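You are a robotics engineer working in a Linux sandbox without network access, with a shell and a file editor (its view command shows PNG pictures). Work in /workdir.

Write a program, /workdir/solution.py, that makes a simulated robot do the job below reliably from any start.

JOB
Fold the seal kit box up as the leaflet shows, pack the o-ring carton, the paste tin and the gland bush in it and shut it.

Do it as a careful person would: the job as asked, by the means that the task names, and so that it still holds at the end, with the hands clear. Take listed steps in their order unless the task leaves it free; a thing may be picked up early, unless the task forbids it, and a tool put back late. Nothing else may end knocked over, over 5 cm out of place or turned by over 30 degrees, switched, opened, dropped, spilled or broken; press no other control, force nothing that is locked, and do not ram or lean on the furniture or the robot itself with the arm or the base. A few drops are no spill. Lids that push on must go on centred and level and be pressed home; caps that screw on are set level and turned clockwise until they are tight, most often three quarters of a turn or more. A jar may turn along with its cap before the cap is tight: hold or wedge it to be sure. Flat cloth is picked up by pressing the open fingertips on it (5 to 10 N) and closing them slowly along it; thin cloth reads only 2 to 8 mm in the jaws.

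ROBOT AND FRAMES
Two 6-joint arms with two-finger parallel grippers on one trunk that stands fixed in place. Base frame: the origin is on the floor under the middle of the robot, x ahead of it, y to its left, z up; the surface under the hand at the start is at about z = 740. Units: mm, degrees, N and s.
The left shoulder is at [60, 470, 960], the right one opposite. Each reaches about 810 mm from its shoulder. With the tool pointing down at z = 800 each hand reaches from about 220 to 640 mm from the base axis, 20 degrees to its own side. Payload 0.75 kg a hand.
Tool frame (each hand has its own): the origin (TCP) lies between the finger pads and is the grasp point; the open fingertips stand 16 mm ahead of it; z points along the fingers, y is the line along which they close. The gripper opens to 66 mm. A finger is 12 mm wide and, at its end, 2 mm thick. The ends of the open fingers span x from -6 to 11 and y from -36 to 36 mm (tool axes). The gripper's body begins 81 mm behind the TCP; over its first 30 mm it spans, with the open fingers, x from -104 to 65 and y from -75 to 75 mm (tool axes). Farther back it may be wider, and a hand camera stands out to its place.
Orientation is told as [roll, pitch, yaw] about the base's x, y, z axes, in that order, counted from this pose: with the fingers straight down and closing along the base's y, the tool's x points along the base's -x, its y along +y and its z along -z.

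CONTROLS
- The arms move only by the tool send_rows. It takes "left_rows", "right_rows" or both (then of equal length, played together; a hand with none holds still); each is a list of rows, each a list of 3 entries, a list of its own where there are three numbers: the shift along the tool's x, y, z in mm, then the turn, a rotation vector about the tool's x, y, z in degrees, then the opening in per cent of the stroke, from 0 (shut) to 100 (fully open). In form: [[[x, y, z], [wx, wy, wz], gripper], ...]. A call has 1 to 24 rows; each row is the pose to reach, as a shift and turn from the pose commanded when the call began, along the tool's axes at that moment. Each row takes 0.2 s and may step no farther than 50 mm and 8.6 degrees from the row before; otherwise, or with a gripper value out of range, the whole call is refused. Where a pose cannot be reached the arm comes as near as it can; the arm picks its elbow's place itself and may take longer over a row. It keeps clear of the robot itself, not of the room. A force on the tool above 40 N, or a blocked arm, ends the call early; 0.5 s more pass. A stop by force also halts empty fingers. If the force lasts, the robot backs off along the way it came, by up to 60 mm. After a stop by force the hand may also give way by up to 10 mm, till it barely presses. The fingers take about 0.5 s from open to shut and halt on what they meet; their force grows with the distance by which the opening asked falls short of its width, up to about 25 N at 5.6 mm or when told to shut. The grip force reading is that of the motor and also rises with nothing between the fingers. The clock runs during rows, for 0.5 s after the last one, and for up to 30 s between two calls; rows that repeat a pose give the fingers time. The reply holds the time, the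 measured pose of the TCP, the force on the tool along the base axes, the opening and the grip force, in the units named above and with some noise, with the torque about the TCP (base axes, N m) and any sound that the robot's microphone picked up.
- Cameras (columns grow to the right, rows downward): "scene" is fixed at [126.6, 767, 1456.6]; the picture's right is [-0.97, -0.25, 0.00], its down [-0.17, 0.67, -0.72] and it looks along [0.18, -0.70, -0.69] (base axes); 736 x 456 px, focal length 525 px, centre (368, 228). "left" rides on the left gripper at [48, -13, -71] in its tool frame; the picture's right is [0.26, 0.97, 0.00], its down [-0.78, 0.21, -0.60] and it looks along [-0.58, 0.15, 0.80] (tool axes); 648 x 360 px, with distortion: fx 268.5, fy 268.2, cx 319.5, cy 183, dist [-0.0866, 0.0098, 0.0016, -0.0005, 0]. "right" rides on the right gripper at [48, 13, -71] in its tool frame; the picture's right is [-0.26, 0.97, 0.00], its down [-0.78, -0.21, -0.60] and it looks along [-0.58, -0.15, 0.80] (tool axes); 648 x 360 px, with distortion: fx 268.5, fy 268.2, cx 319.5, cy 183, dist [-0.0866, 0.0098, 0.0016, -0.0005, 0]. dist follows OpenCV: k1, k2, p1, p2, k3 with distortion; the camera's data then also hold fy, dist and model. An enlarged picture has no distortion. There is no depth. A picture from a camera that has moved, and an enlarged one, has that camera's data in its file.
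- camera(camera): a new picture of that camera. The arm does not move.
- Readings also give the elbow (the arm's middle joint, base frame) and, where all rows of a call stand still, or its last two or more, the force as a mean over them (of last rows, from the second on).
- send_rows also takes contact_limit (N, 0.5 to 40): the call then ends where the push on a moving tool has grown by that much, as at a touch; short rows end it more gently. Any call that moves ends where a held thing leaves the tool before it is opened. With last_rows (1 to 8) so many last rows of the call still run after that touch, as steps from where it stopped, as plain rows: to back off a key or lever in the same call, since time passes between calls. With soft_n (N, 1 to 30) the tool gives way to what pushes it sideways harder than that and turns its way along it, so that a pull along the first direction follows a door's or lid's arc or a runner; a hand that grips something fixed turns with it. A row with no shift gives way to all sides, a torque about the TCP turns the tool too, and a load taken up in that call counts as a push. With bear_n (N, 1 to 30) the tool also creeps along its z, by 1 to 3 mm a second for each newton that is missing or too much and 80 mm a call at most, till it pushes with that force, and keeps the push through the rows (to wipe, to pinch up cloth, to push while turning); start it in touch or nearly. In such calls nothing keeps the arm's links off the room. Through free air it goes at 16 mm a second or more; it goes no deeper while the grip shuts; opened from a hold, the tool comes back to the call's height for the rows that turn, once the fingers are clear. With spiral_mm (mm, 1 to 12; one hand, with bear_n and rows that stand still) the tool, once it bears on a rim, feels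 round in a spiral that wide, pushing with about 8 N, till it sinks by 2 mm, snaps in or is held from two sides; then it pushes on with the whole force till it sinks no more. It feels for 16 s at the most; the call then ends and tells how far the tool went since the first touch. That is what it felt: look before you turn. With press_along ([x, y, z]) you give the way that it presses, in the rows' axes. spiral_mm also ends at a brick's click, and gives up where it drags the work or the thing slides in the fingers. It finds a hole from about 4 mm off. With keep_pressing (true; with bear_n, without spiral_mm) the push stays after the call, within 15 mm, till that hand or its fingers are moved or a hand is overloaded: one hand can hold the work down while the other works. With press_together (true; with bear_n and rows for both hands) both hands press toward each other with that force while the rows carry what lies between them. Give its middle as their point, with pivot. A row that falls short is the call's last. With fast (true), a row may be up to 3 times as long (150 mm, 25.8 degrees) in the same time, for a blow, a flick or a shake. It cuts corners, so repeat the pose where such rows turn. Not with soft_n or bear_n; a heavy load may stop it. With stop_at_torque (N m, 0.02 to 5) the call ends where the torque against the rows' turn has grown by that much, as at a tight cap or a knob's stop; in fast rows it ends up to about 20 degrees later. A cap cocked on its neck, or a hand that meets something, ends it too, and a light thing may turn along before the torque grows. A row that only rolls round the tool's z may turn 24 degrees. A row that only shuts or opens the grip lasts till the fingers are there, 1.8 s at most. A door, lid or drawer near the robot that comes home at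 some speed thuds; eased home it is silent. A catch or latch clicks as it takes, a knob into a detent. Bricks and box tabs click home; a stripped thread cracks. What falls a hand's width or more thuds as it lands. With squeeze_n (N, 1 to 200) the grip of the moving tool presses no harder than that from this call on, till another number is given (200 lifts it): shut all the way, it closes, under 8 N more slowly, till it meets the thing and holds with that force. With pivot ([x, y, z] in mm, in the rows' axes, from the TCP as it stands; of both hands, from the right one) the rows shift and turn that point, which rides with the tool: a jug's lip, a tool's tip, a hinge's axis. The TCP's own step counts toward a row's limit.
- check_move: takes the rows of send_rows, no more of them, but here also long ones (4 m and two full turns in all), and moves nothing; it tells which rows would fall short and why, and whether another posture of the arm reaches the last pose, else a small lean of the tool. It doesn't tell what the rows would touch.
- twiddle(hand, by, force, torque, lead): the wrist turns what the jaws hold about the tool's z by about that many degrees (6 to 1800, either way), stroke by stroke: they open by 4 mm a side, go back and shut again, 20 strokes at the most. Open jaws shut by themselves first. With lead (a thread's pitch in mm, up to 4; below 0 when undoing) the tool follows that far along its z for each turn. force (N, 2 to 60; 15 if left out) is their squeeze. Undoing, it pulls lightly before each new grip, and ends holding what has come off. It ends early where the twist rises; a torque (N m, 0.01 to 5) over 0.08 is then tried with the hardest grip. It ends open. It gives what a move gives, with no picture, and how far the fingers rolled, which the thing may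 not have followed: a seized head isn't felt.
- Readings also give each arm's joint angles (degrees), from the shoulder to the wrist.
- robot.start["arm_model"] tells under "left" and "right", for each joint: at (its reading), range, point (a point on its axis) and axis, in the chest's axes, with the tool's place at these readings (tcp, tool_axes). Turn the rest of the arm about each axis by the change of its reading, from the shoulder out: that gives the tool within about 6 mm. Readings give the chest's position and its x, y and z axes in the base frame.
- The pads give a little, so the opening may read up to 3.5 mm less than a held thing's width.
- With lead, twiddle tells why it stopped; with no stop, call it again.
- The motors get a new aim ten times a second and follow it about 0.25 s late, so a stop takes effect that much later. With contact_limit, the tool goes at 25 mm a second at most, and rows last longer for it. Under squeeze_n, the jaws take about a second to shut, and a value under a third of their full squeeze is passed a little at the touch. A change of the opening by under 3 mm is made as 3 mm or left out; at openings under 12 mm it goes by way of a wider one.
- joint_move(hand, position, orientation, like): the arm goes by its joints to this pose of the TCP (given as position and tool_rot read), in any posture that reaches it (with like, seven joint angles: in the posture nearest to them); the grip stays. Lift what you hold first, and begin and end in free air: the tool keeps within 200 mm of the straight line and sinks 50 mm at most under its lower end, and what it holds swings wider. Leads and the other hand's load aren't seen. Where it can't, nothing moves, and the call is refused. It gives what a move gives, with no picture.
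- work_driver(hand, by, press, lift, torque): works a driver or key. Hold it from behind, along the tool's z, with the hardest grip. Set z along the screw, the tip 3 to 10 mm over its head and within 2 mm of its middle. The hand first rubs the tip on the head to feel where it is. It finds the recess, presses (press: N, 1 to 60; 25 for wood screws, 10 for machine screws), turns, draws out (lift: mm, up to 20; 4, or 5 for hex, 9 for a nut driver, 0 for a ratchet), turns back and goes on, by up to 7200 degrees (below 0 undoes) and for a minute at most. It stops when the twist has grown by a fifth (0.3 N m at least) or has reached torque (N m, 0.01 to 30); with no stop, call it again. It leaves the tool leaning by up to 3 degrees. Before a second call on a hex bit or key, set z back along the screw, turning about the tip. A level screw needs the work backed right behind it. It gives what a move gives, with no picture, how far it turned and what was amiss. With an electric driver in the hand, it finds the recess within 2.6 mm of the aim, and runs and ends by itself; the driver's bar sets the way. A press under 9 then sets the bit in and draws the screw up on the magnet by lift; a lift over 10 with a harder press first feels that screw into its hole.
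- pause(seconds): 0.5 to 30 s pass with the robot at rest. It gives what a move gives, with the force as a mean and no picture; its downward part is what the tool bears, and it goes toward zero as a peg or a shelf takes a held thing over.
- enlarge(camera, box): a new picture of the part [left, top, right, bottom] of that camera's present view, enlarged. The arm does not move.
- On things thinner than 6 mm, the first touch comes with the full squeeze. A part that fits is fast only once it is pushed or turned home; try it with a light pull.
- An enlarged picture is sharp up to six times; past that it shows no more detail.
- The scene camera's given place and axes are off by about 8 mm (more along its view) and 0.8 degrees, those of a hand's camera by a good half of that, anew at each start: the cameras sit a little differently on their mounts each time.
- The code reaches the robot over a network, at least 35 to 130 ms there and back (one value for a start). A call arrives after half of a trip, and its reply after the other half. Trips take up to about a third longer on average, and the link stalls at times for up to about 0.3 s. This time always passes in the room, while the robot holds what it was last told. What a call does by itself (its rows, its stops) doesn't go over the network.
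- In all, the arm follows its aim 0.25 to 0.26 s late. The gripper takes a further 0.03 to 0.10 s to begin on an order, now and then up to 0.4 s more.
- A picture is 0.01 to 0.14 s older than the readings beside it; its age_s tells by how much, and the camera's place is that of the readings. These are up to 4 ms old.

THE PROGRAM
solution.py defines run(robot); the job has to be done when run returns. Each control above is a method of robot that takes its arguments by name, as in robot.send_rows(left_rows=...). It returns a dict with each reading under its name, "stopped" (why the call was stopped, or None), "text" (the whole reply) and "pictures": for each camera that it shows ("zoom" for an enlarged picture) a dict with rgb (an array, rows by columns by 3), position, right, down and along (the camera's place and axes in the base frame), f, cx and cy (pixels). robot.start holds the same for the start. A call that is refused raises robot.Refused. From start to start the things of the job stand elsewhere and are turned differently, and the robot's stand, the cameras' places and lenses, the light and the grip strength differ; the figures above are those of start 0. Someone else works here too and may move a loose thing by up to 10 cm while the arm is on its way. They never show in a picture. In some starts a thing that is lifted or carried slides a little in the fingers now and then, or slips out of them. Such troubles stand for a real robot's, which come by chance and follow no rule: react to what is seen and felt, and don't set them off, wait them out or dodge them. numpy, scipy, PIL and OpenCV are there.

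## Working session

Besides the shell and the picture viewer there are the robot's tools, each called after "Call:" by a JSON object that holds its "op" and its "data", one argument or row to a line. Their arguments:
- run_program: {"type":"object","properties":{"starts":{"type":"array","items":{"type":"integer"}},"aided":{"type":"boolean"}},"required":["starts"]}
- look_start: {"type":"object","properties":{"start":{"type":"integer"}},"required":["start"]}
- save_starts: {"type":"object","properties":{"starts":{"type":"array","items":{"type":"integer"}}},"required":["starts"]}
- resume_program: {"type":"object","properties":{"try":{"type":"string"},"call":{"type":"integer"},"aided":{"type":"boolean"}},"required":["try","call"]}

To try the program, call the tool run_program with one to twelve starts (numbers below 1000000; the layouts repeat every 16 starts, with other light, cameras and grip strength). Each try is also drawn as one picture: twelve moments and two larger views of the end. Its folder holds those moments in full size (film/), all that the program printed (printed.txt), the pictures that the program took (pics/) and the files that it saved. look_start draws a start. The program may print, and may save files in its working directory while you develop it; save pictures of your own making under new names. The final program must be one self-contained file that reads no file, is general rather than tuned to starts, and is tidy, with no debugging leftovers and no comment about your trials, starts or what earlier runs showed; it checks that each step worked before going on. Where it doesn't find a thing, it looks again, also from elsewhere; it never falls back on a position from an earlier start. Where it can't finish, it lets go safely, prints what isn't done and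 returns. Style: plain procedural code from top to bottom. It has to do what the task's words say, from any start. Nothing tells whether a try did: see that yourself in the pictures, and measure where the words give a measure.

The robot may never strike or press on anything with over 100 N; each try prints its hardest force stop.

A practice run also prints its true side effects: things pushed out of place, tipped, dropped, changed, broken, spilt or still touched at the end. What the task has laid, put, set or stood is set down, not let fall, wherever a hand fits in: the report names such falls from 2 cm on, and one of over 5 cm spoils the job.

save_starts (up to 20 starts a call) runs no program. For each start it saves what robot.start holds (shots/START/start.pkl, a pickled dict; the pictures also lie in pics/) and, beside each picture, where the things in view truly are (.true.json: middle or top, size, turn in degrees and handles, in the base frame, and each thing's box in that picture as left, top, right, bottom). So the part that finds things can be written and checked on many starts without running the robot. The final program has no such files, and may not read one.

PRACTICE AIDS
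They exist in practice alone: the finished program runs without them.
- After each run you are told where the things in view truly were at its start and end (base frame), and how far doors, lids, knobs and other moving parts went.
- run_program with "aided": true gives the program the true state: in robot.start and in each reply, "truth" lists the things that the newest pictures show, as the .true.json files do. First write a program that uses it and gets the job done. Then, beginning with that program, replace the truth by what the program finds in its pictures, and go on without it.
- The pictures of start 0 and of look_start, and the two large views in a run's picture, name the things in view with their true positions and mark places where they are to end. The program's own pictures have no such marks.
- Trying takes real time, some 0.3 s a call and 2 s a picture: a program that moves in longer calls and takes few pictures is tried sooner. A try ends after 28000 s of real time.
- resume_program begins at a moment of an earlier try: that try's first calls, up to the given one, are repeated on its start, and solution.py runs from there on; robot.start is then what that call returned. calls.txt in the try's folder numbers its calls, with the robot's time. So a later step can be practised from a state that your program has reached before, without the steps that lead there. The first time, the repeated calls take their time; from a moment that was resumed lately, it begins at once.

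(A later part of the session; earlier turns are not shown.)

```bash
cd /workdir; cat dev/a_base.py dev/b_room.py
```

```text
import re
from itertools import islice, product

import numpy as np
import cv2
from scipy.spatial.transform import Rotation

HANDS = ("left", "right")
SIDE = {"left": -1.0, "right": 1.0}
OTHER = {"left": "right", "right": "left"}
TABLE = 740.0
UP = np.array([0, 0, 1.0])
R0 = np.diag([-1.0, 1.0, -1.0])
S = {}          # all that the program knows at the moment


class Failed(Exception):
    """A step could not be done."""


# ---------------------------------------------------------------- geometry

def unit(v):
    v = np.asarray(v, float)
    return v / np.linalg.norm(v)


def sin(a):
    return np.sin(np.radians(a))


def cos(a):
    return np.cos(np.radians(a))


def rx(a):
    return np.array([[1, 0, 0], [0, cos(a), -sin(a)], [0, sin(a), cos(a)]])


def ry(a):
    return np.array([[cos(a), 0, sin(a)], [0, 1, 0], [-sin(a), 0, cos(a)]])


def rz(a):
    return np.array([[cos(a), -sin(a), 0], [sin(a), cos(a), 0], [0, 0, 1]])


def rv(v):
    """Rotation matrix of a rotation vector in degrees."""
    return cv2.Rodrigues(np.radians(np.asarray(v, float)))[0]


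def vr(R):
    return Rotation.from_matrix(R).as_rotvec(degrees=True)


def pose(p, R=np.eye(3)):
    T = np.eye(4)
    T[:3, :3], T[:3, 3] = R, p
    return T


def inv(T):
    return pose(-T[:3, :3].T @ T[:3, 3], T[:3, :3].T)


def tf(T, P):
    return np.asarray(P, float) @ T[:3, :3].T + T[:3, 3]


def delta(x):
    return pose(x[:3], rv(x[3:6]))


def yaw_of(T):
    return np.degrees(np.arctan2(T[1, 0], T[0, 0]))


def blend(A, B, s):
    return pose(A[:3, 3] * (1 - s) + B[:3, 3] * s, A[:3, :3] @ rv(vr(A[:3, :3].T @ B[:3, :3]) * s))


def apart(A, B):
    """Distance and angle between two poses."""
    c = (np.trace(A[:3, :3].T @ B[:3, :3]) - 1) / 2
    return np.linalg.norm(A[:3, 3] - B[:3, 3]), np.degrees(np.arccos(np.clip(c, -1, 1)))


def lean(bearing, tilt, roll=0.0):
    """Tool whose wrist leans toward the bearing; at roll 0 the hand camera is on the under side."""
    return rz(bearing) @ ry(tilt) @ rz(180 + roll) @ R0


# ---------------------------------------------------------------- the arms

TOOL = np.array([[0, 0, 1.0], [0, 1, 0], [-1, 0, 0]])
UPPER, FORE, HAND = np.hypot(60, 300), 300.0, 199.8
LIMITS = np.array([[-175, 175], [-104, 70], [2, 178], [-175, 175], [-105, 126], [-175, 175.0]])
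FRICTION = np.array([0.24, 0.62, 0.5, 0.2, 0.15, 0.25])     # degrees by which a joint trails its aim
SOFTNESS = np.array([0.78, 0.24, 0.255, 1.11, 0.715, 1.1])      # degrees by which it gives to 1 N m
NONE = np.zeros(3)


def chain(h, q):
    """Tool pose, and a point and the axis of every joint."""
    s = SIDE[h]
    shoulder = np.array([60, -470 * s, 960.0])
    R1 = rz(s * q[0])
    elbow = shoulder + R1 @ ry(q[1]) @ [60, 0, 300]
    R3 = R1 @ ry(q[1] + q[2] - 90)
    wrist = elbow + R3[:, 0] * FORE
    R4 = R3 @ rx(s * q[3])
    R6 = R4 @ ry(q[4]) @ rx(s * q[5])
    points = np.array([shoulder, shoulder, elbow, wrist, wrist, wrist])
    axes = np.array([[0, 0, s], R1[:, 1], R1[:, 1], s * R3[:, 0], R4[:, 1], s * R6[:, 0]])
    base = S[h]["base"]
    return base @ pose(wrist + R6[:, 0] * HAND, R6 @ TOOL), tf(base, points), axes @ base[:3, :3].T


def fk(h, q):
    return chain(h, q)[0]


def ik(h, T, near=None):
    """Joint angles for a tool pose, with the wrist nearest to a given posture; None if out of reach."""
    s, T = SIDE[h], inv(S[h]["base"]) @ T
    d = T[:3, 3] - T[:3, 2] * HAND - [60, -470 * s, 960]
    L = np.linalg.norm(d)
    if not 100 < L < UPPER + FORE - 0.05:
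        return None
    q0 = s * np.degrees(np.arctan2(d[1], d[0]))
    up = np.degrees(np.arctan2(np.hypot(d[0], d[1]), d[2]) - np.arccos((UPPER**2 + L * L - FORE**2) / (2 * UPPER * L)))
    q1 = up - np.degrees(np.arctan2(60, 300))
    q2 = up + 180 - np.degrees(np.arccos((UPPER**2 + FORE**2 - L * L) / (2 * UPPER * FORE))) - q1
    M = (rz(s * q0) @ ry(q1 + q2 - 90)).T @ T[:3, :3] @ TOOL.T
    a, b, c = np.degrees([np.arctan2(M[1, 0], -M[2, 0]), np.arccos(np.clip(M[0, 0], -1, 1)), np.arctan2(M[0, 1], M[0, 2])])
    both = (np.array([[q0, q1, q2, s * a, b, s * c], [q0, q1, q2, s * a + 180, -b, s * c + 180]]) + 180) % 360 - 180
    if near is None:
        return both[0]
    return both[np.abs(both - near)[:, 3:5].sum(1).argmin()]


def sag(h, q):
    """Degrees by which each joint gives under the arm's own weight."""
    T, points, axes = chain(h, q)
    torque = np.zeros(6)
    for last, at, kg in ((1, points[1] + 0.65 * (points[2] - points[1]), 0.8),
                         (2, points[2] + 0.55 * (points[3] - points[2]), 0.75),
                         (5, tf(T, [-8, 0, -125]), 0.75)):
        r = at - points[:last + 1]
        torque[:last + 1] += 0.0062 * kg * (r[:, 0] * axes[:last + 1, 1] - r[:, 1] * axes[:last + 1, 0])
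    return torque * SOFTNESS


def strain(h, q, push):
    """Degrees by which each joint has to be sent past its place for the fingertips to push with a force (and torque)."""
    T, points, axes = chain(h, q)
    torque = np.cross(tf(T, [4, 0, 16]) - points, push[:3]) / 1000 + (push[3:] if len(push) > 3 else 0)
    return (torque * axes).sum(1) * SOFTNESS


def read_pose(h, reply):
    return pose(reply[h + "_position"], Rotation.from_euler("xyz", reply[h + "_tool_rot"], degrees=True).as_matrix() @ R0)


def take_readings(reply):
    for h in HANDS:
        rough = np.delete(np.array(reply[h + "_joint angles"], float), 2)
        q = ik(h, S[h]["base"] @ read_pose(h, reply), rough)
        S[h]["q"] = rough if q is None else q
        S[h]["width"] = reply[h + "_width"]
        S[h]["force"] = np.array(reply[h + "_contact_force"], float)
    S["clicks"] += sum(line.count("click") for line in reply["text"].split("\n") if line.startswith("heard"))


def here(h):
    """Where the tool truly is."""
    return fk(h, S[h]["q"] + S[h]["offset"])


def aimed(h):
    """Where the tool was last sent."""
    return fk(h, S[h]["aim"])


def begin(robot):
    S.update(robot=robot, box=pose([360, 130, TABLE]), angles=dict.fromkeys(PANELS, 0.0), items={}, picks={},
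             fixtures=UNSEEN_FIXTURES, spare=0, clicks=0, clearness=0.75)
    for h in HANDS:
        picture = robot.start["pictures"][h]
        lens = dict({k: picture[k] for k in ("f", "fy", "cx", "cy", "dist")}, size=picture["rgb"].shape[1::-1])
        S[h] = {"offset": np.zeros(6), "mount": np.zeros(6), "base": np.eye(4), "lens": lens,
                "seat": inv(read_pose(h, robot.start)) @ given_pose(picture)}
    take_readings(robot.start)
    for h in HANDS:
        rebase(h)
        S[h]["grip"] = min(100.0, S[h]["width"] / 0.66)


def rebase(h):
    """Work out the pose that the motors were told from the pose where the free arm has come to rest."""
    arm = S[h]
    arm.update(told=fk(h, arm["q"] - sag(h, arm["q"])), aim=arm["q"] + arm["offset"], drag=np.zeros(6), past=np.zeros(6),
               push=NONE, trim=NONE, unsure=False)


def follow(targets, resume, **options):
    """Send the motors through poses and openings. A stop makes the robot forget what it was told."""
    steps = {h: [(S[h]["told"], None)] for h in targets}
    for i in range(max(map(len, targets.values()))):
        now = {h: t[min(i, len(t) - 1)] for h, t in targets.items()}
        parts = int((np.array([apart(steps[h][-1][0], now[h][0]) for h in now]) / [45, 8.4]).max()) + 1
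        for h, (T, grip) in now.items():
            steps[h] += [(blend(steps[h][-1][0], T, (k + 1) / parts), grip) for k in range(parts)]
    for first in range(0, len(steps[h]) - 1, 24):
        rows = {}
        for h in steps:
            start = inv(steps[h][first][0])
            moves = [(start @ T, grip) for T, grip in steps[h][first + 1:first + 25]]
            rows[h + "_rows"] = [[T[:3, 3].tolist(), vr(T[:3, :3]).tolist(), min(float(grip), 100.0)] for T, grip in moves]
            S[h]["told"] = steps[h][first + len(moves)][0]
        reply = S["robot"].send_rows(**rows, **options)
        take_readings(reply)
        if reply["stopped"]:
            note("stopped:", reply["stopped"])
            row = re.search(r"row (\d+)", reply["stopped"])
            rest = {h: steps[h][first + int(row[1]):] if row and h in steps else [(S[h]["told"], S[h]["grip"])] for h in HANDS}
            again = resume > 0 and row and "left the tool" in reply["stopped"]
            for h in HANDS:
                arm, touching = S[h], np.any(S[h]["push"])
                if not again:
                    rebase(h)
                arm.update(told=fk(h, arm["q"] - (0.3 if touching else 1) * sag(h, arm["q"])), unsure=True)
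            return bool(again) and follow(rest, resume - 1, **options)
    return True


def play(paths, resume=3, **options):
    """Run rows, given for each hand as (true joint angles, opening, push); sag and friction are made up for."""
    targets = {h: [] for h in paths}
    for h, path in paths.items():
        arm = S[h]
        for q, grip, push in path:
            past = strain(h, q, push)
            arm["drag"] = np.clip(arm["drag"] + (q + past - arm["aim"] - arm["past"]) / (0.3 * FRICTION), -1, 1)
            arm.update(aim=q, grip=grip, push=push, past=past)
            targets[h].append((pose(arm["trim"]) @ fk(h, q + past - arm["offset"] - sag(h, q) + FRICTION * arm["drag"]), grip))
    return follow(targets, resume, **options)


def through(h, poses, grip=None, step=12.0, start=None, push=NONE):
    """Rows along straight lines through the poses."""
    grip = S[h]["grip"] if grip is None else grip
    q = S[h]["aim"] if start is None else start
    A, rows = fk(h, q), []
    for B in poses:
        far, turn = apart(A, B)
        n = int(max(1, np.ceil(far / step), np.ceil(turn / 5.5)))
        for i in range(n):
            q = ik(h, blend(A, B, (i + 1) / n), q)
            if q is None:
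                raise Failed(f"the {h} hand cannot reach where it has to go")
            rows.append((q, grip, np.asarray(push, float)))
        A = B
    return rows


def swing(h, postures, grip=None):
    """Rows along straight lines in joint space through the postures."""
    grip = S[h]["grip"] if grip is None else grip
    a, rows = S[h]["aim"], []
    for b in postures:
        Ts = [fk(h, a + (b - a) * s) for s in np.linspace(0, 1, 13)]
        most = max(max(far / 32, turn / 6.3) for far, turn in map(apart, Ts, Ts[1:]))
        n = int(max(1, np.ceil(12 * most)))
        rows += [(a + (b - a) * (i + 1) / n, grip, NONE) for i in range(n)]
        a = b
    return rows


def settle(h):
    """Make up, till the next move through free air, for what the free hand has come to rest off its aim."""
    arm, target = S[h], S[h]["aim"]
    for within in (2.0, 3.0, 3.0):
        miss = here(h)[:3, 3] - fk(h, target)[:3, 3]
        if np.linalg.norm(miss) < within:
            return
        arm.update(trim=arm["trim"] - 0.85 * miss, aim=(target + arm["q"] + arm["offset"]) / 2)
        play({h: [(target, arm["grip"], NONE)] * 3})


# ---------------------------------------------------------------- keeping clear

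def block(lo, hi, T=np.eye(4), spacing=30.0):
    """A cuboid: the inverse of its pose, its half sizes and points along its edges."""
    lo, hi = np.minimum(lo, hi).astype(float), np.maximum(lo, hi).astype(float)
    ticks = [np.linspace(a, b, int(np.ceil((b - a) / spacing)) + 1) for a, b in zip(lo, hi)]
    grid = np.stack(np.meshgrid(*ticks), -1).reshape(-1, 3)
    edge = ((grid == lo) | (grid == hi)).sum(1) >= 2
    return inv(T @ pose((lo + hi) / 2))[None], (hi - lo)[None] / 2, tf(T, grid[edge])


def join(*shapes):
    return tuple(np.concatenate(part) for part in zip(*shapes))


def moved(T, shape):
    return shape[0] @ inv(T), shape[1], tf(T, shape[2])


def distance(points, shape):
    """Least distance of the points from the shape; below zero if one lies inside."""
    d = np.abs(points @ shape[0][:, :3, :3].transpose(0, 2, 1) + shape[0][:, None, :3, 3]) - shape[1][:, None]
    deepest = np.maximum(np.maximum(d[..., 0], d[..., 1]), d[..., 2]).min()
    d = np.maximum(d, 0)
    return deepest if deepest < 0 else np.sqrt(np.einsum("ijk,ijk->ij", d, d).min())


def gap(a, b):
    return min(distance(a[2], b), distance(b[2], a))


PALM = join(block([-20, -77, -100], [28, 77, -73]), block([-33, -33, -135], [33, 33, -100]),
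            block([-107, -27, -141], [-33, 27, -103]), block([28, -25, -92], [70, 25, -70]),
            block([-42, -42, -240], [42, 42, -135], spacing=55))
FINGER = join(block([-24, 0, -73], [32, 27, -40]), block([-13, 0, -40], [22, 20, -15]),
              block([-5, 0, -15], [14, 11, 3]), block([-1, 0, 3], [10, 5, 16]))
FOREARM = block([30, -38, -38], [300, 38, 38], spacing=45)
PLATFORM = block([-300, -700, 700], [170, 700, 833], spacing=2000)
UNSEEN_FIXTURES = [(block([0, -300, 0], [300, 600, 330], pose([450, 0, TABLE], ry(20)), 2000), 25),
                   (block([330, -700, TABLE], [650, -180, 900], spacing=2000), 25),
                   (block([0, -700, 700], [900, 700, 780], spacing=2000), 25)]


def fingers(width):
    return moved(pose([0, width / 2, 0]), FINGER), moved(pose([9, -width / 2, 0], rz(180)), FINGER)


def hand_shape(width):
    return join(PALM, *fingers(width))


def arm_shape(h, q, hand):
    T, points, axes = chain(h, q)
    along = unit(points[3] - points[2])
    forearm = pose(points[2], np.column_stack([along, axes[2], np.cross(along, axes[2])]))
    return join(moved(T, hand), moved(forearm, FOREARM))


def other_arm(h):
    o = OTHER[h]
    return arm_shape(o, S[o]["aim"], hand_shape(S[o]["width"]))


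def joint_room(h, q):
    """Degrees left to the nearest end of a joint, to a straight wrist or to a straight elbow."""
    q = q - S[h]["offset"]
    return min((q - LIMITS[:, 0]).min(), (LIMITS[:, 1] - q).min(), q[4] - 10, q[2] - 18)


def room(h, q, hand, things=(), spare=0):
    """Millimetres by which an arm keeps clear of the robot, the furniture and other things, beyond a margin."""
    arm = arm_shape(h, q, hand)
    as_read = tf(fk(h, q - S[h]["offset"]), hand[2])
    least = min(distance(as_read, PLATFORM) - 8, distance(arm[2], PLATFORM) - 5, *(gap(arm, s) - m for s, m in S["fixtures"]))
    return min(least - spare, arm[2][:len(PALM[2]), 2].min() - TABLE - 10, *(gap(arm, s) - m for s, m in things))


def postures(h, poses, width, things=(), spare=None):
    """Joint angles for a run of poses; None if one is out of reach or not clear."""
    qs, spare = [ik(h, T) for T in poses], S["spare"] if spare is None else spare
    if any(q is None or joint_room(h, q) < 3 + spare for q in qs) or any(np.abs(a - b).max() > 120 for a, b in zip(qs, qs[1:])):
        return None
    hand = hand_shape(width)
    return qs if all(room(h, q, hand, things, spare) >= 0 for q in qs) else None


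def route(h, goal, hand, things):
    """Postures by which the arm gets to the goal without touching anything."""
    start = S[h]["aim"]
    ends = [min(0.0, room(h, q, hand, things)) - 1.5 for q in (start, goal)]

    def free(a, b):
        n = int(np.abs((b - a) * [8, 8, 7, 3, 4, 2]).max() / 14) + 2
        least = min(ends[0] if a is start else 0, ends[1] if b is goal else 0)
        order = sorted(np.arange(1, n) / n, key=lambda s: (s * 4) % 1)
        return all(room(h, a + (b - a) * s, hand, things) >= least for s in order)

    def ways_out(q):
        T = fk(h, q)
        toward = unit(np.r_[[60, -470 * SIDE[h]] - T[:2, 3], 0])
        shifts = [d * v for d in (35, 70, 120, 180) for v in ([0, 0, 1.0], -T[:3, 2], [0, 0, 1] + 0.6 * toward) @ np.eye(3)]
        found = [ik(h, pose(shift) @ T) for shift in shifts]
        return [w for w in found if w is not None and joint_room(h, w) > 2 and room(h, w, hand, things) >= 0]

    if free(start, goal):
        return [goal]
    outs = [start] + [w for w in ways_out(start) if free(start, w)]
    ins = [goal] + [w for w in ways_out(goal) if free(w, goal)]
    for _, a, b in sorted(((i + j, a, b) for i, a in enumerate(outs) for j, b in enumerate(ins)), key=lambda t: t[0])[1:]:
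        if free(a, b):
            return [w for w in (a, b) if w is not start and w is not goal] + [goal]
    rng = np.random.default_rng(0)
    for _ in range(150):
        a, b = outs[rng.integers(len(outs))], ins[rng.integers(len(ins))]
        via = (a + b) / 2 + [0, -15, -15, 0, 0, 0] + rng.normal(0, [15, 15, 20, 20, 20, 30])
        if joint_room(h, via) > 2 and room(h, via, hand, things) >= 0 and free(a, via) and free(via, b):
            return [w for w in (a, via, b) if w is not start and w is not goal] + [goal]
    raise Failed(f"the {h} hand finds no free way")


def go(h, goal, grip=None, things=None):
    """Move an arm through free air to a posture."""
    grip = S[h]["grip"] if grip is None else grip
    things = surroundings(h) if things is None else things
    way = route(h, goal, hand_shape(max(S[h]["width"], grip * 0.66)), things)
    S[h]["trim"] = NONE
    if not play({h: swing(h, way, grip) + [(goal, grip, NONE)] * 2}):
        raise Failed(f"the {h} hand met something on its way")
    if S[h]["unsure"]:
        arm = S[h]
        arm.update(told=fk(h, arm["q"] - sag(h, arm["q"]) + FRICTION * arm["drag"]), aim=arm["q"] + arm["offset"], unsure=False)
        play({h: swing(h, [goal])})
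```

```bash
cd /workdir; cat dev/c_box.py dev/d_track.py
```

```text
# ---------------------------------------------------------------- the box
# Its frame: the middle of the floor's under side; x (u) away from the robot, y (v) toward the lid.

def both_halves(half):
    return half + [(-u, v) for u, v in half[::-1]]


def make_panels():
    """For each panel: the panel that it hangs on, a point and the axis of its crease, and its outline."""
    panels = {"floor": (None, (0, 0), (1, 0), both_halves([(86.5, -81.5), (86.5, 81.6)])),
              "front": ("floor", (0, -81.5), (-1, 0), both_halves([(88.4, -132.5), (88.4, -85), (86.5, -81.5)])),
              "top": ("front", (0, -132.5), (-1, 0), both_halves([(83.8, -139.4), (84, -132.5)])),
              "inner": ("top", (0, -139.4), (-1, 0), both_halves([(29.5, -190.6), (33, -193.7), (63, -193.7), (66, -190.6), (80.2, -190.6), (83.8, -139.4)])),
              "back": ("floor", (0, 81.6), (1, 0), both_halves([(86.3, 81.6), (86.3, 132.4)])),
              "lid": ("back", (0, 132.4), (1, 0), both_halves([(82.3, 132.4), (82.3, 286)])),
              "flap": ("lid", (0, 286), (1, 0), both_halves([(76.9, 286), (65.4, 328.8)]))}
    for name, s in (("far", 1), ("near", -1)):
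        for key, parent, point, axis, outline in (
                (name, "floor", (86.5 * s, 0), (0, -s), [(86.5, -79.5), (137.5, -79.5), (137.5, 79.5), (86.5, 79.5)]),
                (name + " front ear", name, (0, -78.3), (-1, 0), [(89.7, -140), (125.2, -140), (135.6, -119.5), (135.6, -78.3), (89.7, -78.3)]),
                (name + " back ear", name, (0, 78.3), (1, 0), [(89.7, 78.3), (135.5, 78.3), (135.5, 116.5), (125.2, 136.6), (89.7, 136.6)]),
                (name + " wing", "lid", (81.6 * s, 0), (0, -s),
                 [(81.6, 139.4), (91, 141), (98.6, 146.2), (107, 155), (115, 168), (124.6, 186.4), (124.6, 262.2), (81.6, 280)])):
            panels[key] = (parent, point, axis, [(s * u, v) for u, v in outline[::s]])
    return panels


PANELS = make_panels()
STRIP = ("front", "top", "inner")
FRONT_EARS = ("far front ear", "near front ear")
LOCKED = (*STRIP, *FRONT_EARS, "far", "near")       # the panels that the rolled front wall holds square
CARD = 3.0
ITEMS = {"o-ring carton": (70, 50, 20), "paste tin": (47, 47, 19), "gland bush": (42, 42, 20)}
SLABS = {k: block([*np.min(p[3], 0), 0], [*np.max(p[3], 0), CARD]) for k, p in PANELS.items()}


def panel_poses(box, angles):
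    poses = {None: box}
    for key, (parent, point, axis, _) in PANELS.items():
        R, p = rv(np.r_[axis, 0] * angles.get(key, 0.0)), np.r_[point, CARD / 2]
        poses[key] = poses[parent] @ pose(p - R @ p, R)
    return poses


def box_shape(without=(), standing=False):
    """The box as it stands now; with standing, only the panels that rise from the table."""
    poses = panel_poses(S["box"], S["angles"])
    slabs = [moved(poses[k], SLABS[k]) for k in PANELS if not k.startswith(tuple(without))]
    slabs = [s for s in slabs if not standing or s[2][:, 2].max() > TABLE + 12]
    return [join(*slabs)] if slabs else []


def rocked(box, angle):
    """Pose of the floor after it has been turned up about the back wall's crease."""
    return box @ inv(panel_poses(np.eye(4), {"back": angle})["back"])


def floor_tilt():
    return np.degrees(np.arctan2(-S["box"][2, 1], S["box"][2, 2]))


def footing():
    """Where the floor lies, or would lie if the tray were let down."""
    return rocked(S["box"], -floor_tilt())


def is_rolled(angles):
    """Whether the front wall stands with its inner wall rolled over the ears."""
    return angles["front"] > 80 and angles["top"] + angles["inner"] > 165


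def in_tray(T):
    return (np.abs(tf(inv(S["box"]), T[:3, 3])[:2]) < 80).all() and is_rolled(S["angles"])


def shift_box(box):
    """Take the box, with what lies in it, to be at another pose."""
    S["items"] = {name: box @ inv(S["box"]) @ T if in_tray(T) else T for name, T in S["items"].items()}
    S["box"] = box


def item_shape(name):
    x, y, z = np.array(ITEMS[name]) / [2, 2, 1]
    if x != y:
        return block([-x, -y, 0], [x, y, z], spacing=12)
    return join(*(block([-0.93 * x, -0.39 * y, 0], [0.93 * x, 0.39 * y, z], pose(NONE, rz(a))) for a in (0, 45, 90, 135)))


ITEM_SHAPES = {name: item_shape(name) for name in ITEMS}


def item_shapes(without=None, loose=False):
    """The things to pack; with loose, only those outside the tray."""
    shapes = [moved(T, ITEM_SHAPES[name]) for name, T in S["items"].items() if name != without and not (loose and in_tray(T))]
    return [join(*shapes)] if shapes else []


def surroundings(h):
    """All that a hand has to keep clear of on its way, with a margin for each."""
    return [(other_arm(h), 20)] + [(s, 10) for s in box_shape() + item_shapes()]


def neighbours(without=()):
    """All that a hand has to keep clear of while it works on some panels."""
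    return [(s, 2) for s in box_shape(without, True)] + [(s, 4) for s in item_shapes()]


# ---------------------------------------------------------------- following the box as it is folded

KEYS = list(PANELS)
CHANCE = 0.42       # the strength that an edge has to pass to speak for a guess


def make_edges():
    """Points on the panels' outlines: the panel's number, the point, the outward normal, and the number of the crease or -1."""
    found = []
    for key, point, normal, off in zip(*rim_points(5.0)):
        on = [k for k in KEYS[1:] if off < 3 and key in (k, PANELS[k][0]) and abs(np.cross(np.r_[PANELS[k][2], 0], point - np.r_[PANELS[k][1], 0])[2]) < 1.5]
        found.append((KEYS.index(key), point * [1, 1, 0.5], normal, KEYS.index(on[0]) if on else -1))
    return [np.array(column) for column in zip(*found)]


def make_faces():
    """For each panel, a map in steps of 1 mm of where it is."""
    faces = np.zeros((len(KEYS), 540, 290), np.uint8)
    for face, key in zip(faces, KEYS):
        cv2.fillPoly(face, [np.round(np.array(PANELS[key][3]) + [145, 200]).astype(np.int32)], 1)
    return np.array([cv2.erode(face, np.ones((3, 3))) for face in faces])


EDGES, FACES = make_edges(), make_faces()


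def family(key):
    """A panel with all that hang on it."""
    return [key] + [k for child in KEYS if PANELS[child][0] == key for k in family(child)]


def stacked(box, angles):
    poses = panel_poses(box, angles)
    return np.array([poses[k] for k in KEYS])


def placed(poses, panels, points):
    return np.einsum("nij,nj->ni", poses[panels, :3, :3], points) + poses[panels, :3, 3]


def edges_in_sight(view, box, angles, keys=KEYS):
    """The edge points of some panels that a camera sees: their panels' numbers, and their places and outward normals on them."""
    poses, folds = stacked(box, angles), np.array([angles[k] for k in KEYS] + [0.0])
    use = np.isin(EDGES[0], [KEYS.index(k) for k in keys if k not in FRONT_EARS or not is_rolled(angles)]) & ((EDGES[3] < 0) | (folds[EDGES[3]] > 30))
    panels, points, normals, creases = (column[use] for column in EDGES)
    frames = np.linalg.inv(poses)
    eyes = frames[:, :3, :3] @ view["pose"][:3, 3] + frames[:, :3, 3]
    sight = eyes[panels] - points
    face = np.sign(sight[:, 2:])
    points = points + face * UP * np.where((creases >= 0) | ((sight * normals).sum(1) < 0), 1.5, -1.2)[:, None]
    points = points + normals * np.where(face > 0, -1.5, 1.0) * np.tan(np.radians(folds[creases].clip(0, 100) / 2))[:, None]
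    world = placed(poses, panels, points)
    local = world @ frames[:, :3, :3].transpose(0, 2, 1) + frames[:, None, :3, 3]
    rays = eyes[:, None] - local
    share = (CARD / 2 - local[..., 2]) / (rays[..., 2] + 1e-6)
    x, y = ((local[..., i] + share * rays[..., i] + shift).clip(0, size).round().astype(int) for i, shift, size in ((0, 145, 289), (1, 200, 539)))
    hidden = (FACES[np.arange(len(KEYS))[:, None], y, x] > 0) & (share > 0.002) & (share < 1)
    seen = ~hidden.any(0) & past_platform(view, world)
    return panels[seen], points[seen], normals[seen]


def with_slopes(view):
    """The view with its camera's pose, and with how fast brightness and brownness change across its picture."""
    rgb, brown = balanced(view), brownness(view)
    slopes = [cv2.Sobel(image, cv2.CV_32F, *way) / 8 for image in (np.log(rgb[..., 0] + 0.05), brown) for way in ((1, 0), (0, 1))]
    free = cv2.erode(view["free"].astype(np.float32), np.ones((7, 7)))
    return dict(view, pose=camera_pose(view), slopes=np.dstack(slopes), where=np.dstack([free, cv2.dilate(brown, np.ones((7, 7)))]))


def edge_lines(view, poses, edges):
    """Where edge points lie in a picture, and the directions across their edges."""
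    panels, points, normals = edges
    p, ahead = (project(view, view["pose"], placed(poses, panels, P)) for P in (points, points + np.cross(UP, normals)))
    n = (ahead - p) @ [[0, 1], [-1, 0]]
    return p, n / (np.linalg.norm(n, axis=1)[:, None] + 1e-9)


def edge_strength(view, p, n, shifts):
    """How much the picture has of an edge of card at each shift along each line, from 0 to 1, and whether it shows the place."""
    pixels = p[:, None] + n[:, None] * shifts[:, None]
    slopes, where = sample(view["slopes"], pixels), sample(view["where"], pixels)
    across = np.abs((slopes.reshape(*pixels.shape[:2], 2, 2) * n[:, None, None]).sum(3)).sum(2)
    strength = cv2.GaussianBlur(across, (9, 1), 2.0, borderType=cv2.BORDER_REPLICATE) * where[..., 0] * where[..., 1]
    return strength / (strength + 0.04), where[..., 0] > 0.99


def support(views, box, angles, keys=KEYS, slack=2.0):
    """How many edge points of some panels the pictures bear out, and how many they show."""
    borne = shown = 0
    for view in views:
        edges = edges_in_sight(view, box, angles, keys)
        if len(edges[0]):
            strength, free = edge_strength(view, *edge_lines(view, stacked(box, angles), edges), np.arange(-slack, slack + 0.1, 0.5))
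            free = free.all(1)
            borne, shown = borne + strength[free].max(1).sum(), shown + free.sum()
    return borne, shown


def merit(views, box, angles, keys=KEYS):
    borne, shown = support(views, box, angles, keys)
    return borne - CHANCE * shown


def clearness(views, keys=KEYS):
    """The share of some panels' edges that the pictures bear out."""
    borne, shown = support(views, S["box"], S["angles"], keys)
    return borne / shown if shown > 8 else 1.0


def seek_angle(views, key, doubt):
    """Set a panel to the angle that the pictures bear out best; each degree of change has to be worth the doubt."""
    tipped, now = key == "back" and floor_tilt() > 5, S["angles"][key]
    states = [(rocked(footing(), a) if tipped else S["box"], {**S["angles"], key: a})
              for a in (now, *np.arange(-35 if "ear" in key else 0, 125, 2.5))]
    S["box"], S["angles"] = max(states, key=lambda state: merit(views, *state, KEYS if tipped else family(key)) -
                                doubt * min(abs(state[1][key] - now), 30))


def seek_place(views, reach, turn):
    """Shift the box to where the pictures bear its edges out best."""
    ticks, best = np.arange(-reach, reach + 1, 2.0), []
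    shifts = np.stack(np.meshgrid(ticks, ticks, [0]), -1).reshape(-1, 3)
    for yaw in np.arange(-turn, turn + 0.1, 1.0):
        box, total = pose(S["box"][:3, 3], rz(yaw) @ S["box"][:3, :3]), 0
        for view in views:
            edges, poses = edges_in_sight(view, box, S["angles"]), stacked(box, S["angles"])
            p, n = edge_lines(view, poses, edges)
            rates = np.stack([((edge_lines(view, pose(e) @ poses, edges)[0] - p) * n).sum(1) for e in np.eye(3)[:2]], 1)
            steps = np.arange(-3 * reach, 3 * reach + 0.1, 0.5)
            strength, free = edge_strength(view, p, n, steps)
            index = (2 * (rates @ shifts[:, :2].T + 3 * reach)).round().astype(int).clip(0, len(steps) - 1)
            total = total + np.take_along_axis((cv2.dilate(strength, np.ones((1, 5))) - CHANCE) * free, index, 1).sum(0)
        best.append((total.max(), pose(shifts[total.argmax()]) @ box))
    S["box"] = max(best, key=lambda b: b[0])[1]


def fit_box(views, spreads):
    """Refine the box's pose and angles, and the cameras' poses with them, on the edges found near where they should be."""
    start, tilt, before = footing(), floor_tilt(), dict(S["angles"])
    spread = np.r_[10, 10, 4, spreads, np.tile(np.repeat([0.6, 0.15], 3), len(views))]
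    x = np.zeros(len(spread))

    def state(x):
        angles = {"floor": 0.0, **{k: before[k] + d for k, d in zip(KEYS[1:], x[3:])}}
        box = rocked(start @ pose([*x[:2], 0], rz(x[2])), (tilt > 5) * (tilt + angles["back"] - before["back"]))
        return box, angles, [dict(view, pose=view["pose"] @ delta(y)) for view, y in zip(views, x[len(KEYS) + 2:].reshape(-1, 6))]

    for reach in (6, 5, 4, 3):
        box, angles, posed = state(x)
        found = []
        for view in posed:
            edges = edges_in_sight(view, box, angles)
            p, n = edge_lines(view, stacked(box, angles), edges)
            shifts = np.arange(-reach - 1, reach + 1.1, 0.5)
            strength, free = edge_strength(view, p, n, shifts)
            shift, best = best_shift(strength, shifts, 1.5 * reach)
            good = free.all(1) & (best > 0.35)
            found.append((edges[0][good], edges[1][good], (p + n * shift[:, None])[good], n[good]))

        def misses(x):
            box, angles, posed = state(x)
            poses = stacked(box, angles)
            return np.concatenate([((project(view, view["pose"], placed(poses, panels, points)) - targets) * n).sum(1) * 1.5 / reach
                                   for view, (panels, points, targets, n) in zip(posed, found)])
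        x = refine(misses, x, spread, 0.6, 1)[0]
    S["box"], S["angles"], views[:] = state(x)


def track(views, key, box, angles):
    """From a guess, find the box's state in pictures: how well it explains them, how clear they are, and the state."""
    S["box"], S["angles"], views = box, dict(angles), list(views)
    free = [k for k in KEYS[1:] if k not in LOCKED or not is_rolled(angles)]
    seek_place(views, 12, 4)
    for k in free:
        if k != "top" and (k == key or clearness(views, [k]) < 0.55):
            seek_angle(views, k, 0.15 * (k != key))
    fit_box(views, [15 if k == key and k in free else 3 if k in free else 0.1 for k in KEYS[1:]])
    angles = {k: max(a, -35 if "ear" in k else 0) for k, a in S["angles"].items()}
    return merit(views, S["box"], angles), clearness(views), S["box"], angles


# For each view of the box: the hand, and the swings, tilts and rolls from which it may look.
BOX_VIEWS = (("left", [(0, -10, 0), (0, 21, 180), (0, 0, 0), (0, 10, 0)]),
             ("left", [(swing, tilt, 0) for tilt in (20, 12, 30) for swing in (0, -20, 20)]),
             ("right", [(0, 15, 0), (0, 25, 0), (20, 30, 0), (0, 40, 0), (-20, 40, 0)]))


def view_box(h, ways, key, whole=False):
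    """A list with a picture of the floor and a panel, enlarged unless the whole view is asked for; empty if none can be taken."""
    poses = panel_poses(S["box"], S["angles"])
    keys = {"floor", key, *(STRIP if key in STRIP else ("lid", "flap") if key in family("back") else ())}
    points = np.vstack([tf(poses[k], SLABS[k][2]) for k in keys])
    park(OTHER[h])
    if not view_from(h, np.r_[(points.min(0) + points.max(0))[:2] / 2, TABLE + 20], 330, ways):
        return []
    around = np.vstack([points + d for d in ([25, 25, 50], [-25, -25, 0], [25, -25, 0], [-25, 25, 50])])
    return [with_slopes(take_picture(h, None if whole else around))]


def look(key, *others):
    """See where the box is and how its panels stand, one above all; others are poses and angles that it may have instead."""
    guesses, more = [(S["box"], S["angles"]), *others], []
    for attempt in range(3):
        start, views = (S["box"], S["angles"]), []
        for h, ways in BOX_VIEWS:
            views += view_box(h, ways, key) if len(views) < 2 + attempt else []
        fits = [track(views, key, *guess) for guess in guesses + more] if views else [(0, 0, *start)]
        _, clear, box, angles = max(fits, key=lambda fit: fit[0])
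        note("fits", key, len(views), [(round(float(f[0])), round(float(f[1]), 2)) for f in fits])
        S["box"], S["angles"] = start
        if clear > min(S["clearness"], 0.75) - 0.07 - 0.04 * attempt:
            shift_box(box)
            S.update(angles=angles, clearness=clear)
            note_truth(key)
            return
        for view in view_box(*BOX_VIEWS[0], "floor", True):
            more = [(match_box(view, match_box(view, box, angles, 130, 45), angles, 40, 9), angles) for box, angles in guesses]
            shift_box(more[0][0])
    raise Failed("the box was lost from sight")
```

```bash
cd /workdir; cat dev/e_hold.py dev/f_fold.py dev/g_ears.py
```

```text
# ---------------------------------------------------------------- fingertips

TIP = np.array([4.5, 0, 17.0])
PARKED = {"left": np.array([20, -12, 100, 0, 92, 20.0]), "right": np.array([20, -12, 100, 0, 92, 20.0])}


def tip_at(point, R):
    return pose(point - R @ TIP, R)


def raised(T, by):
    return pose(UP * by) @ T


def homeward(h, point):
    """Bearing from a point to a hand's shoulder."""
    return np.degrees(np.arctan2(-470 * SIDE[h] - point[1], 60 - point[0]))


def swept(h, qs, width):
    hand = hand_shape(width)
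    return [(arm_shape(h, q, hand), 12) for q in qs]


def plan_holder(h, spots, things):
    """Postures above and on the card, for holding it down on the table with both fingertips."""
    things = [(s, 3) for s in box_shape(standing=True) + item_shapes()] + things
    for tilt in (20, 30, 38):
        for spot in spots:
            point = tf(S["box"], [*spot, CARD + 1.3 + 5 * sin(tilt)])
            for swing in (0, 25, -25, 50, -50):
                for roll in (0, 180):
                    T = tip_at(point, lean(homeward(h, point) + swing, tilt, roll))
                    qs = postures(h, [T, T @ pose([0, 0, -35])], 40, things)
                    if qs:
                        return qs[::-1]
    return None


def hold_down(h, qs, force=22.0):
    go(h, qs[0], 40 / 0.66)
    settle(h)
    rows = through(h, [fk(h, qs[1])], step=8)
    play({h: rows + [(qs[1], S[h]["grip"], -UP * f) for f in np.linspace(3, force, 4)]})


def lift_off(h):
    T = aimed(h)
    play({h: [(S[h]["aim"], S[h]["grip"], S[h]["push"] * k) for k in (0.6, 0.2)] + through(h, [T @ pose([0, 0, -35])])})


def park(h):
    """Take a hand out of the other one's way."""
    if np.abs(S[h]["aim"] - PARKED[h]).max() > 1:
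        go(h, PARKED[h])


# ---------------------------------------------------------------- folding a flap with one hand

# For each flap: its width, and places along its crease where the fingers can take it.
FLAPS = {"far": (51, (10, 35, -15, 60, -40, -62)), "near": (51, (10, 35, -15, 60, -40, -62)),
         "far wing": (43, (222, 202, 246)), "near wing": (43, (222, 202, 246)),
         "flap": (42.8, (0, 25, -25, 48, -48)), "inner": (51.2, (0, -18, 18, -73, 73))}
KEEPS = 0.6         # share of its deepest fold that a crease keeps after it has been held there
SKIN = 2.3          # height over a surface at which a fingertip's model point lies when the finger touches


def crease_frame(key, spot):
    """On the table under a crease; x points along the flat flap, z up."""
    parent, point, axis, _ = PANELS[key]
    base = panel_poses(S["box"], S["angles"])["lid"] if parent == "lid" else S["box"]
    return base @ pose([*(point + np.abs(axis) * spot), 0], rz(np.degrees(np.arctan2(axis[0], -axis[1]))))


def jaw(K, point, tilt, hold, finger, width, depth=0.0):
    """Pose astride a crease, tilted inward, with the outer (1) or inner (-1) pad at a point, depth over its tip."""
    side, cant = hold
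    R = ry(-tilt) @ rx(cant) @ lean(0, 0, 90 * side)
    low = 4.5 + 4.5 * np.clip(cant / 12, -1, 1) * -side
    return K @ pose(point - R @ [low, finger * side * width / 2, 16 - depth], R)


def pad_push(T, force, hold, finger, width):
    """The push of one fingertip, as a force and a torque between the two."""
    return np.r_[force, np.cross(T[:3, :3] @ [0, finger * hold[0] * width / 2, 0], force) / 1000]


def choose_hold(key, poses, width, suits=lambda h, K, qs: True):
    """The first hand, place and way of holding with which all the poses are in reach and clear."""
    yielding = (key, *FRONT_EARS) if key == "inner" else (key,)
    things = neighbours(yielding)
    for cant in (0, 14, -14, 26, -26):
        for h in HANDS:
            for spot in FLAPS[key][1]:
                K = crease_frame(key, spot)
                for hold in ((1, cant), (-1, cant)):
                    qs = postures(h, poses(K, hold), width, things)
                    if qs and suits(h, K, qs):
                        return h, K, hold, qs
    return None


def on_bench(h, K, qs):
    """Whether the card can be pressed down at a place."""
    return K[0, 3] > 235 + S["spare"] and K[1, 3] < S["left end"] - 10 - S["spare"]


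def plan_stroke(key):
    width = FLAPS[key][0] + 10.5

    def poses(K, hold):
        return [jaw(K, [-3.5, 0, z], t, (hold[0], hold[1] * max(t, 0) / 45), -1, width)
                for z, t in ((32, -3), (5, -3), (5, 9), (5, 21), (5, 33), (5, 45), (36, 45))]
    return choose_hold(key, poses, width, on_bench)


def edge_stroke(key):
    """Lift a flat flap: one fingertip holds the card down at the crease, the other takes the edge up by friction.

    Tells whether the edge stayed on the finger to the end."""
    h, K, hold, qs = with_room(lambda: plan_stroke(key))
    span = FLAPS[key][0] + 3.5
    wide, loose = span + 7, span - 16

    def row(tilt, width, opening, force, z=CARD + SKIN):
        inside = np.interp(tilt, [10, 25], [3.5, 0.5])
        T = jaw(K, [-inside, 0, z], tilt, (hold[0], hold[1] * max(tilt, 0) / 45), -1, width)
        return ik(h, T), opening / 0.66, pad_push(T, np.array([0, 0, -force]), hold, -1, width)

    park(OTHER[h])
    go(h, qs[0], wide / 0.66)
    play({h: [row(-3, wide, wide, 0, z) for z in (22, 13, 13)]})
    settle(h)
    play({h: [row(-3, wide, wide, f, z) for f, z in ((0, 9), (2, 5.3), (8, 5.3), (18, 5.3))]})
    play({h: [row(-3, w, loose, 18) for w in np.linspace(wide, span, 5)] + [row(-3, span, loose, 18)] * 2 +
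         [row(t, np.interp(t, [10, 25], [span, span - 6]), loose, np.interp(t, [15, 35], [18, 10]))
          for t in np.linspace(-3, 45, 15)[1:]]}, squeeze_n=12)
    lifted, held = S[h]["width"] > loose + 3, max(S[h]["width"], span - 9)
    note(key, h, hold, "stroke: width", S[h]["width"], lifted, tr())
    play({h: [row(45, held + w, held + 9, 6) for w in (0, 2, 6, 9)] + [row(45, held + 9, held + 9, 0, z) for z in (9, 20, 36)]})
    return lifted


def pinch_pose(K, key, hold, angle, tilt, depth, width):
    """Pose with the outer pad on the edge of a flap that stands at an angle."""
    return jaw(K, ry(-angle) @ [FLAPS[key][0], 0, -1.5] + [0, 0, 1.5], tilt, hold, 1, width, depth)


def plan_pinch(key, turn_to=None, suits=on_bench):
    """How to get the fingers round a flap's edge, and, if asked, to turn it over from there."""
    angle = S["angles"][key]
    tilt = max(-9.0, angle - 90) if angle > 30 or turn_to else -9.0
    depth = min(14.0, (FLAPS[key][0] * sin(angle) - 3.5) / cos(tilt) - 1)
    slack = 3 + depth * np.tan(np.radians(90 - angle + tilt))

    def poses(K, hold):
        T = pinch_pose(K, key, hold, angle, tilt, depth, slack)
        turned = [pinch_pose(K, key, hold, a, a - 90, depth, 3) for a in np.linspace(85, turn_to or 85, 5)]
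        return [T @ pose([0, 0, -30]), T] + (turned if turn_to else [])
    found = choose_hold(key, poses, slack + 16, suits)
    return found and (*found, tilt, depth, slack)


def pinch(key, plan):
    """Take a flap by its faces; as the fingers shut, it comes upright between them."""
    h, K, hold, qs, tilt, depth, slack = plan
    angle, T = S["angles"][key], fk(h, qs[1])
    park(OTHER[h])
    go(h, qs[0], (slack + 16) / 0.66)
    play({h: through(h, [T @ pose([0, 0, -depth - 6])], step=8)})
    settle(h)
    play({h: through(h, [T], step=6)})
    rows = [(qs[1], max(0, slack - 4) / 0.66, NONE)] * 2
    for a in np.arange(angle + 7, 90 + tilt + 7, 7):
        a = min(a, 90 + tilt)
        width = 3 + depth * np.tan(np.radians(90 - a + tilt))
        T = pose([0, 0, 1.5]) @ pinch_pose(K, key, hold, a, tilt, depth, width)
        rows.append((ik(h, T), max(0, width - 10) / 0.66, NONE))
    play({h: rows + [(rows[-1][0], 0, NONE)] * 3}, squeeze_n=200)
    note(key, "pinch: width", S[h]["width"], "depth", round(depth), tr())
    return h, K, hold, 90 + tilt, depth


def let_go(h, opening=30.0, back=35.0):
    T = aimed(h)
    play({h: [(S[h]["aim"], opening / 0.66, NONE)] * 4 + through(h, [T @ pose([0, 0, -back])], opening / 0.66)})


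def overfold(key, peak):
    """Turn a flap over in the fingers, press it on down till its crease sets, and ease it back."""
    start_crease(key)
    h, K, hold, angle, depth = pinch(key, with_room(lambda: plan_pinch(key, 133)))
    thin = S[h]["width"]

    def turn(a, b):
        poses = [pose([0, 0, 1]) @ pinch_pose(K, key, hold, c, c - 90, depth, 3) for c in np.linspace(a, b, 10)[1:]]
        return [(ik(h, T), 0, NONE) for T in poses]

    def press(a, force):
        tilt = np.interp(a, [133, 147, 165], [43, 39, 33])
        point = ry(-a) @ [FLAPS[key][0] - depth, 0, -1.5] + [0, 0, 1.5]
        return ik(h, jaw(K, point, tilt, hold, 1, 3 + depth * sin(a - 90 - tilt))), 0, -UP * force

    if 0.8 < thin < 9:
        play({h: turn(angle, 133) + [press(135, 5), press(136, 10)]})
        force, waited = 16.0, 0
        for _ in range(20):
            play({h: [press(peak, force)] * 2}, squeeze_n=10)
            along = (inv(K) @ here(h))[:3, 2]
            short = peak - 90 - np.degrees(np.arctan2(along[0], -along[2]) + np.arctan2(S[h]["width"] - thin + 0.5, depth))
            note("pressed", round(force, 1), S[h]["width"], round(peak - short, 1), S[h]["force"], tr())
            if waited >= 18:
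                break
            if short < 1.5 or force > 26:
                force -= 5 * (waited == 0)
                waited += 3
                take_readings(S["robot"].pause(seconds=1 if waited == 3 else 2.5))
            force = np.clip(force + np.clip(1.2 * short, -4, 3), 2, 28)
        for row in (press(142, force / 2), press(137, 1), turn(134, 133)[-1]):
            play({h: [row] * 2})
        play({h: turn(133, 93)}, squeeze_n=200)
        S["angles"].update({k: -13.0 for k in family(key)}, **{key: KEEPS * peak})
    let_go(h)


def start_crease(key):
    """Stroke a flat flap up till a finger can get under it."""
    for _ in range(7):
        if sum(S["angles"][k] for k in (STRIP if key == "inner" else (key,))) > 16.5:
            return
        if not edge_stroke(key):
            edge_stroke(key)
        look(key)
    raise Failed(f"the {key} panel does not come up")


def fold(key, bend, peak, least):
    """Bend a panel far past its place, if need be more than once, till it stays there by itself."""
    for attempt in range(5):
        short = least - 1.5 * max(0, attempt - 1) - S["angles"][key]
        if short <= 0:
            return
        if attempt < 4:
            peak = min(160, peak + 5 * (short < 8))
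            bend(key, peak)
            look(key)
    raise Failed(f"the {key} panel does not stay up")


# ---------------------------------------------------------------- moving the box to where the hands can work

def slides(target, count):
    """The moves, step by step, that take the box to a new place on the bench."""
    start = footing()
    return [blend(start, target, (i + 1) / count) @ inv(start) for i in range(count)]


def way_is_clear(target):
    """Whether the box can slide to a place without touching anything."""
    things = [(s, 14) for s in item_shapes(loose=True)] + S["fixtures"]
    whole = box_shape()[0]
    standing = whole[2][whole[2][:, 2] > TABLE + 12]

    def clear(M):
        return np.array([gap(moved(M, whole), s) - m for s, m in things] + [tf(M, whole[2])[:, 0].min() - 110, tf(M, standing)[:, 0].min(initial=999) - 185])
    moves, least = slides(target, 10), np.minimum(clear(np.eye(4)) - 1.5, 0)
    return (clear(moves[-1]) >= 0).all() and all((clear(M) >= least).all() for M in moves[:-1])


def plan_drag(target):
    """A wall by which a hand can take the box to a new place; if none stands yet, a spot to press on."""
    def goes_along(h, q, width):
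        T, moves = fk(h, q), slides(target, 4)
        return postures(h, [M @ T for M in moves] + [moves[-1] @ T @ pose([0, 0, -35])], width, [(s, 4) for s in item_shapes(loose=True)])

    walls = [k for k in (("far wing", "near wing") if floor_tilt() > 5 else ()) + ("far", "near") if 72 < S["angles"][k] < 105]
    for key in walls:
        plan = plan_pinch(key, None, lambda h, K, qs: goes_along(h, qs[1], 30))
        if plan:
            return key, plan
    for h in () if walls else HANDS:
        qs = plan_holder(h, [(0, 60), (-40, 60), (0, 20)], [])
        if qs and goes_along(h, qs[1], 40):
            return "floor", (h, qs)
    return None


def drag(target, key, plan):
    note("drag to", target[:2, 3], round(yaw_of(target)), "by", key, plan[0])
    h, (far, turn) = plan[0], apart(footing(), target)
    moves = slides(target, int(max(far / 10, turn / 3)) + 1)
    if key == "floor":
        park(OTHER[h])
        hold_down(*plan, 8)
        play({h: through(h, [M @ aimed(h) for M in moves], push=-8 * UP)})
        shift_box(moves[-1] @ S["box"])
        lift_off(h)
    else:
        pinch(key, plan)
        if 0.8 < S[h]["width"] < 9:
            play({h: through(h, [M @ raised(aimed(h), 1) for M in moves])})
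            shift_box(moves[-1] @ S["box"])
        let_go(h)
    look(key)


def find_place(plan, wish, most):
    """The place nearest to the wished one to which the box can be dragged and at which a step can be planned."""
    start, now, tries = S["box"], footing(), 0
    grid = np.stack(np.meshgrid(np.arange(-150, 151, 15), np.arange(-220, 221, 20), np.arange(-42, 43, 6)), -1).reshape(-1, 3)
    places = grid[np.linalg.norm(grid * [1, 1, 3], axis=1).argsort()] + wish
    for x, y, yaw in places[(np.abs(places - [370, 110, 5]) < [100, 170, 40]).all(1)]:
        target = pose([x, y, TABLE], rz(yaw))
        if tries < most and way_is_clear(target):
            tries, S["spare"] = tries + 1, 4
            shift_box(target @ inv(now) @ start)
            found = plan()
            shift_box(start)
            S["spare"] = 0
            found = found and plan_drag(target)
            if found:
                return target, *found
    return None


def with_room(plan, near=None, tries=250):
    """The plan for a step; first the box is moved, if there is no such plan where it lies or a better place is wished."""
    wish = S.pop("wish", None)
    for _ in range(8):
        found, now = plan(), footing()
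        if found and wish is None:
            return found
        place = find_place(plan, wish or near or [*now[:2, 3], yaw_of(now)], tries)
        if found and (not place or (np.array(apart(now, place[0])) < [25, 6]).all()):
            return found
        if place:
            drag(*place)
        elif not put_aside():
            break
        wish = None
    raise Failed("there is no place on the bench where the hands can do the next step")


# ---------------------------------------------------------------- folding a panel that stands free, with the box held

FLOOR_SPOTS = [(0, 30), (0, -30), (-30, 40), (30, 40), (-30, -40), (0, 60), (0, -55), (0, -110), (0, -165), (-35, -170), (35, -170), (0, 110), (0, 170)]


def panel_grip(point, bearing, side):
    """Tool pose in a panel's frame with the fingertips at a point of it, pointing along a bearing in its plane."""
    z = np.array([cos(bearing), sin(bearing), 0])
    return tip_at(np.r_[point, CARD / 2], np.column_stack([np.cross(UP * side, z), UP * side, z]))


def grip_poses(key, grip, angles):
    return [panel_poses(S["box"], {**S["angles"], key: a})[key] @ grip for a in angles]


def plan_turn(key, peak, grips, holders):
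    start = S["angles"][key]
    things = [(s, 0) for s in box_shape((key,), True) + item_shapes()]
    for grip in grips:
        for h in HANDS:
            poses = grip_poses(key, grip, np.linspace(start, peak, 7))
            ends = [T @ pose([0, 0, d]) for T in grip_poses(key, grip, (start, peak * KEEPS)) for d in (-40, 0)]
            qs = postures(h, poses, 3, things)
            wide = qs and postures(h, ends, 24, things)
            holder = wide and holders(OTHER[h], swept(h, qs + wide, 24))
            if holder:
                return h, grip, holder
    return None


def turn_panel(h, key, grip, peak):
    """Take a panel by its faces, turn it far past its place, keep it there till the crease sets, and ease it back."""
    start = S["angles"][key]
    T = grip_poses(key, grip, [start])[0]
    go(h, ik(h, T @ pose([0, 0, -40])), 24 / 0.66)
    play({h: through(h, [T @ pose([0, 0, -22])], step=8)})
    settle(h)
    play({h: through(h, [T], step=7) + [(ik(h, T), 0, NONE)] * 4}, squeeze_n=200)
    note(key, h, "pinched", S[h]["width"], tr())
    if 0.8 < S[h]["width"] < 7 and play({h: through(h, grip_poses(key, grip, np.linspace(start, peak, 24)[1:]), step=30)}):
        take_readings(S["robot"].pause(seconds=20))
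        note("held", S[h]["width"], tr())
        play({h: through(h, grip_poses(key, grip, np.linspace(peak, peak * KEEPS, 10)[1:]), step=30)})
        S["angles"][key] = KEEPS * peak
    let_go(h, 24)


def fold_ear(key, peak):
    out, along = (1 if "far" in key else -1), (1 if "back" in key else -1)
    grips = [panel_grip((out * 123.5, along * 113), 90 + out * 90 + lean_by, side) for lean_by in (0, 15, -15) for side in (1, -1)]
    h, grip, holder = with_room(lambda: plan_turn(key, peak, grips, lambda o, things: plan_holder(o, FLOOR_SPOTS, things)))
    park(h)
    hold_down(OTHER[h], holder)
    turn_panel(h, key, grip, peak)
    lift_off(OTHER[h])
```

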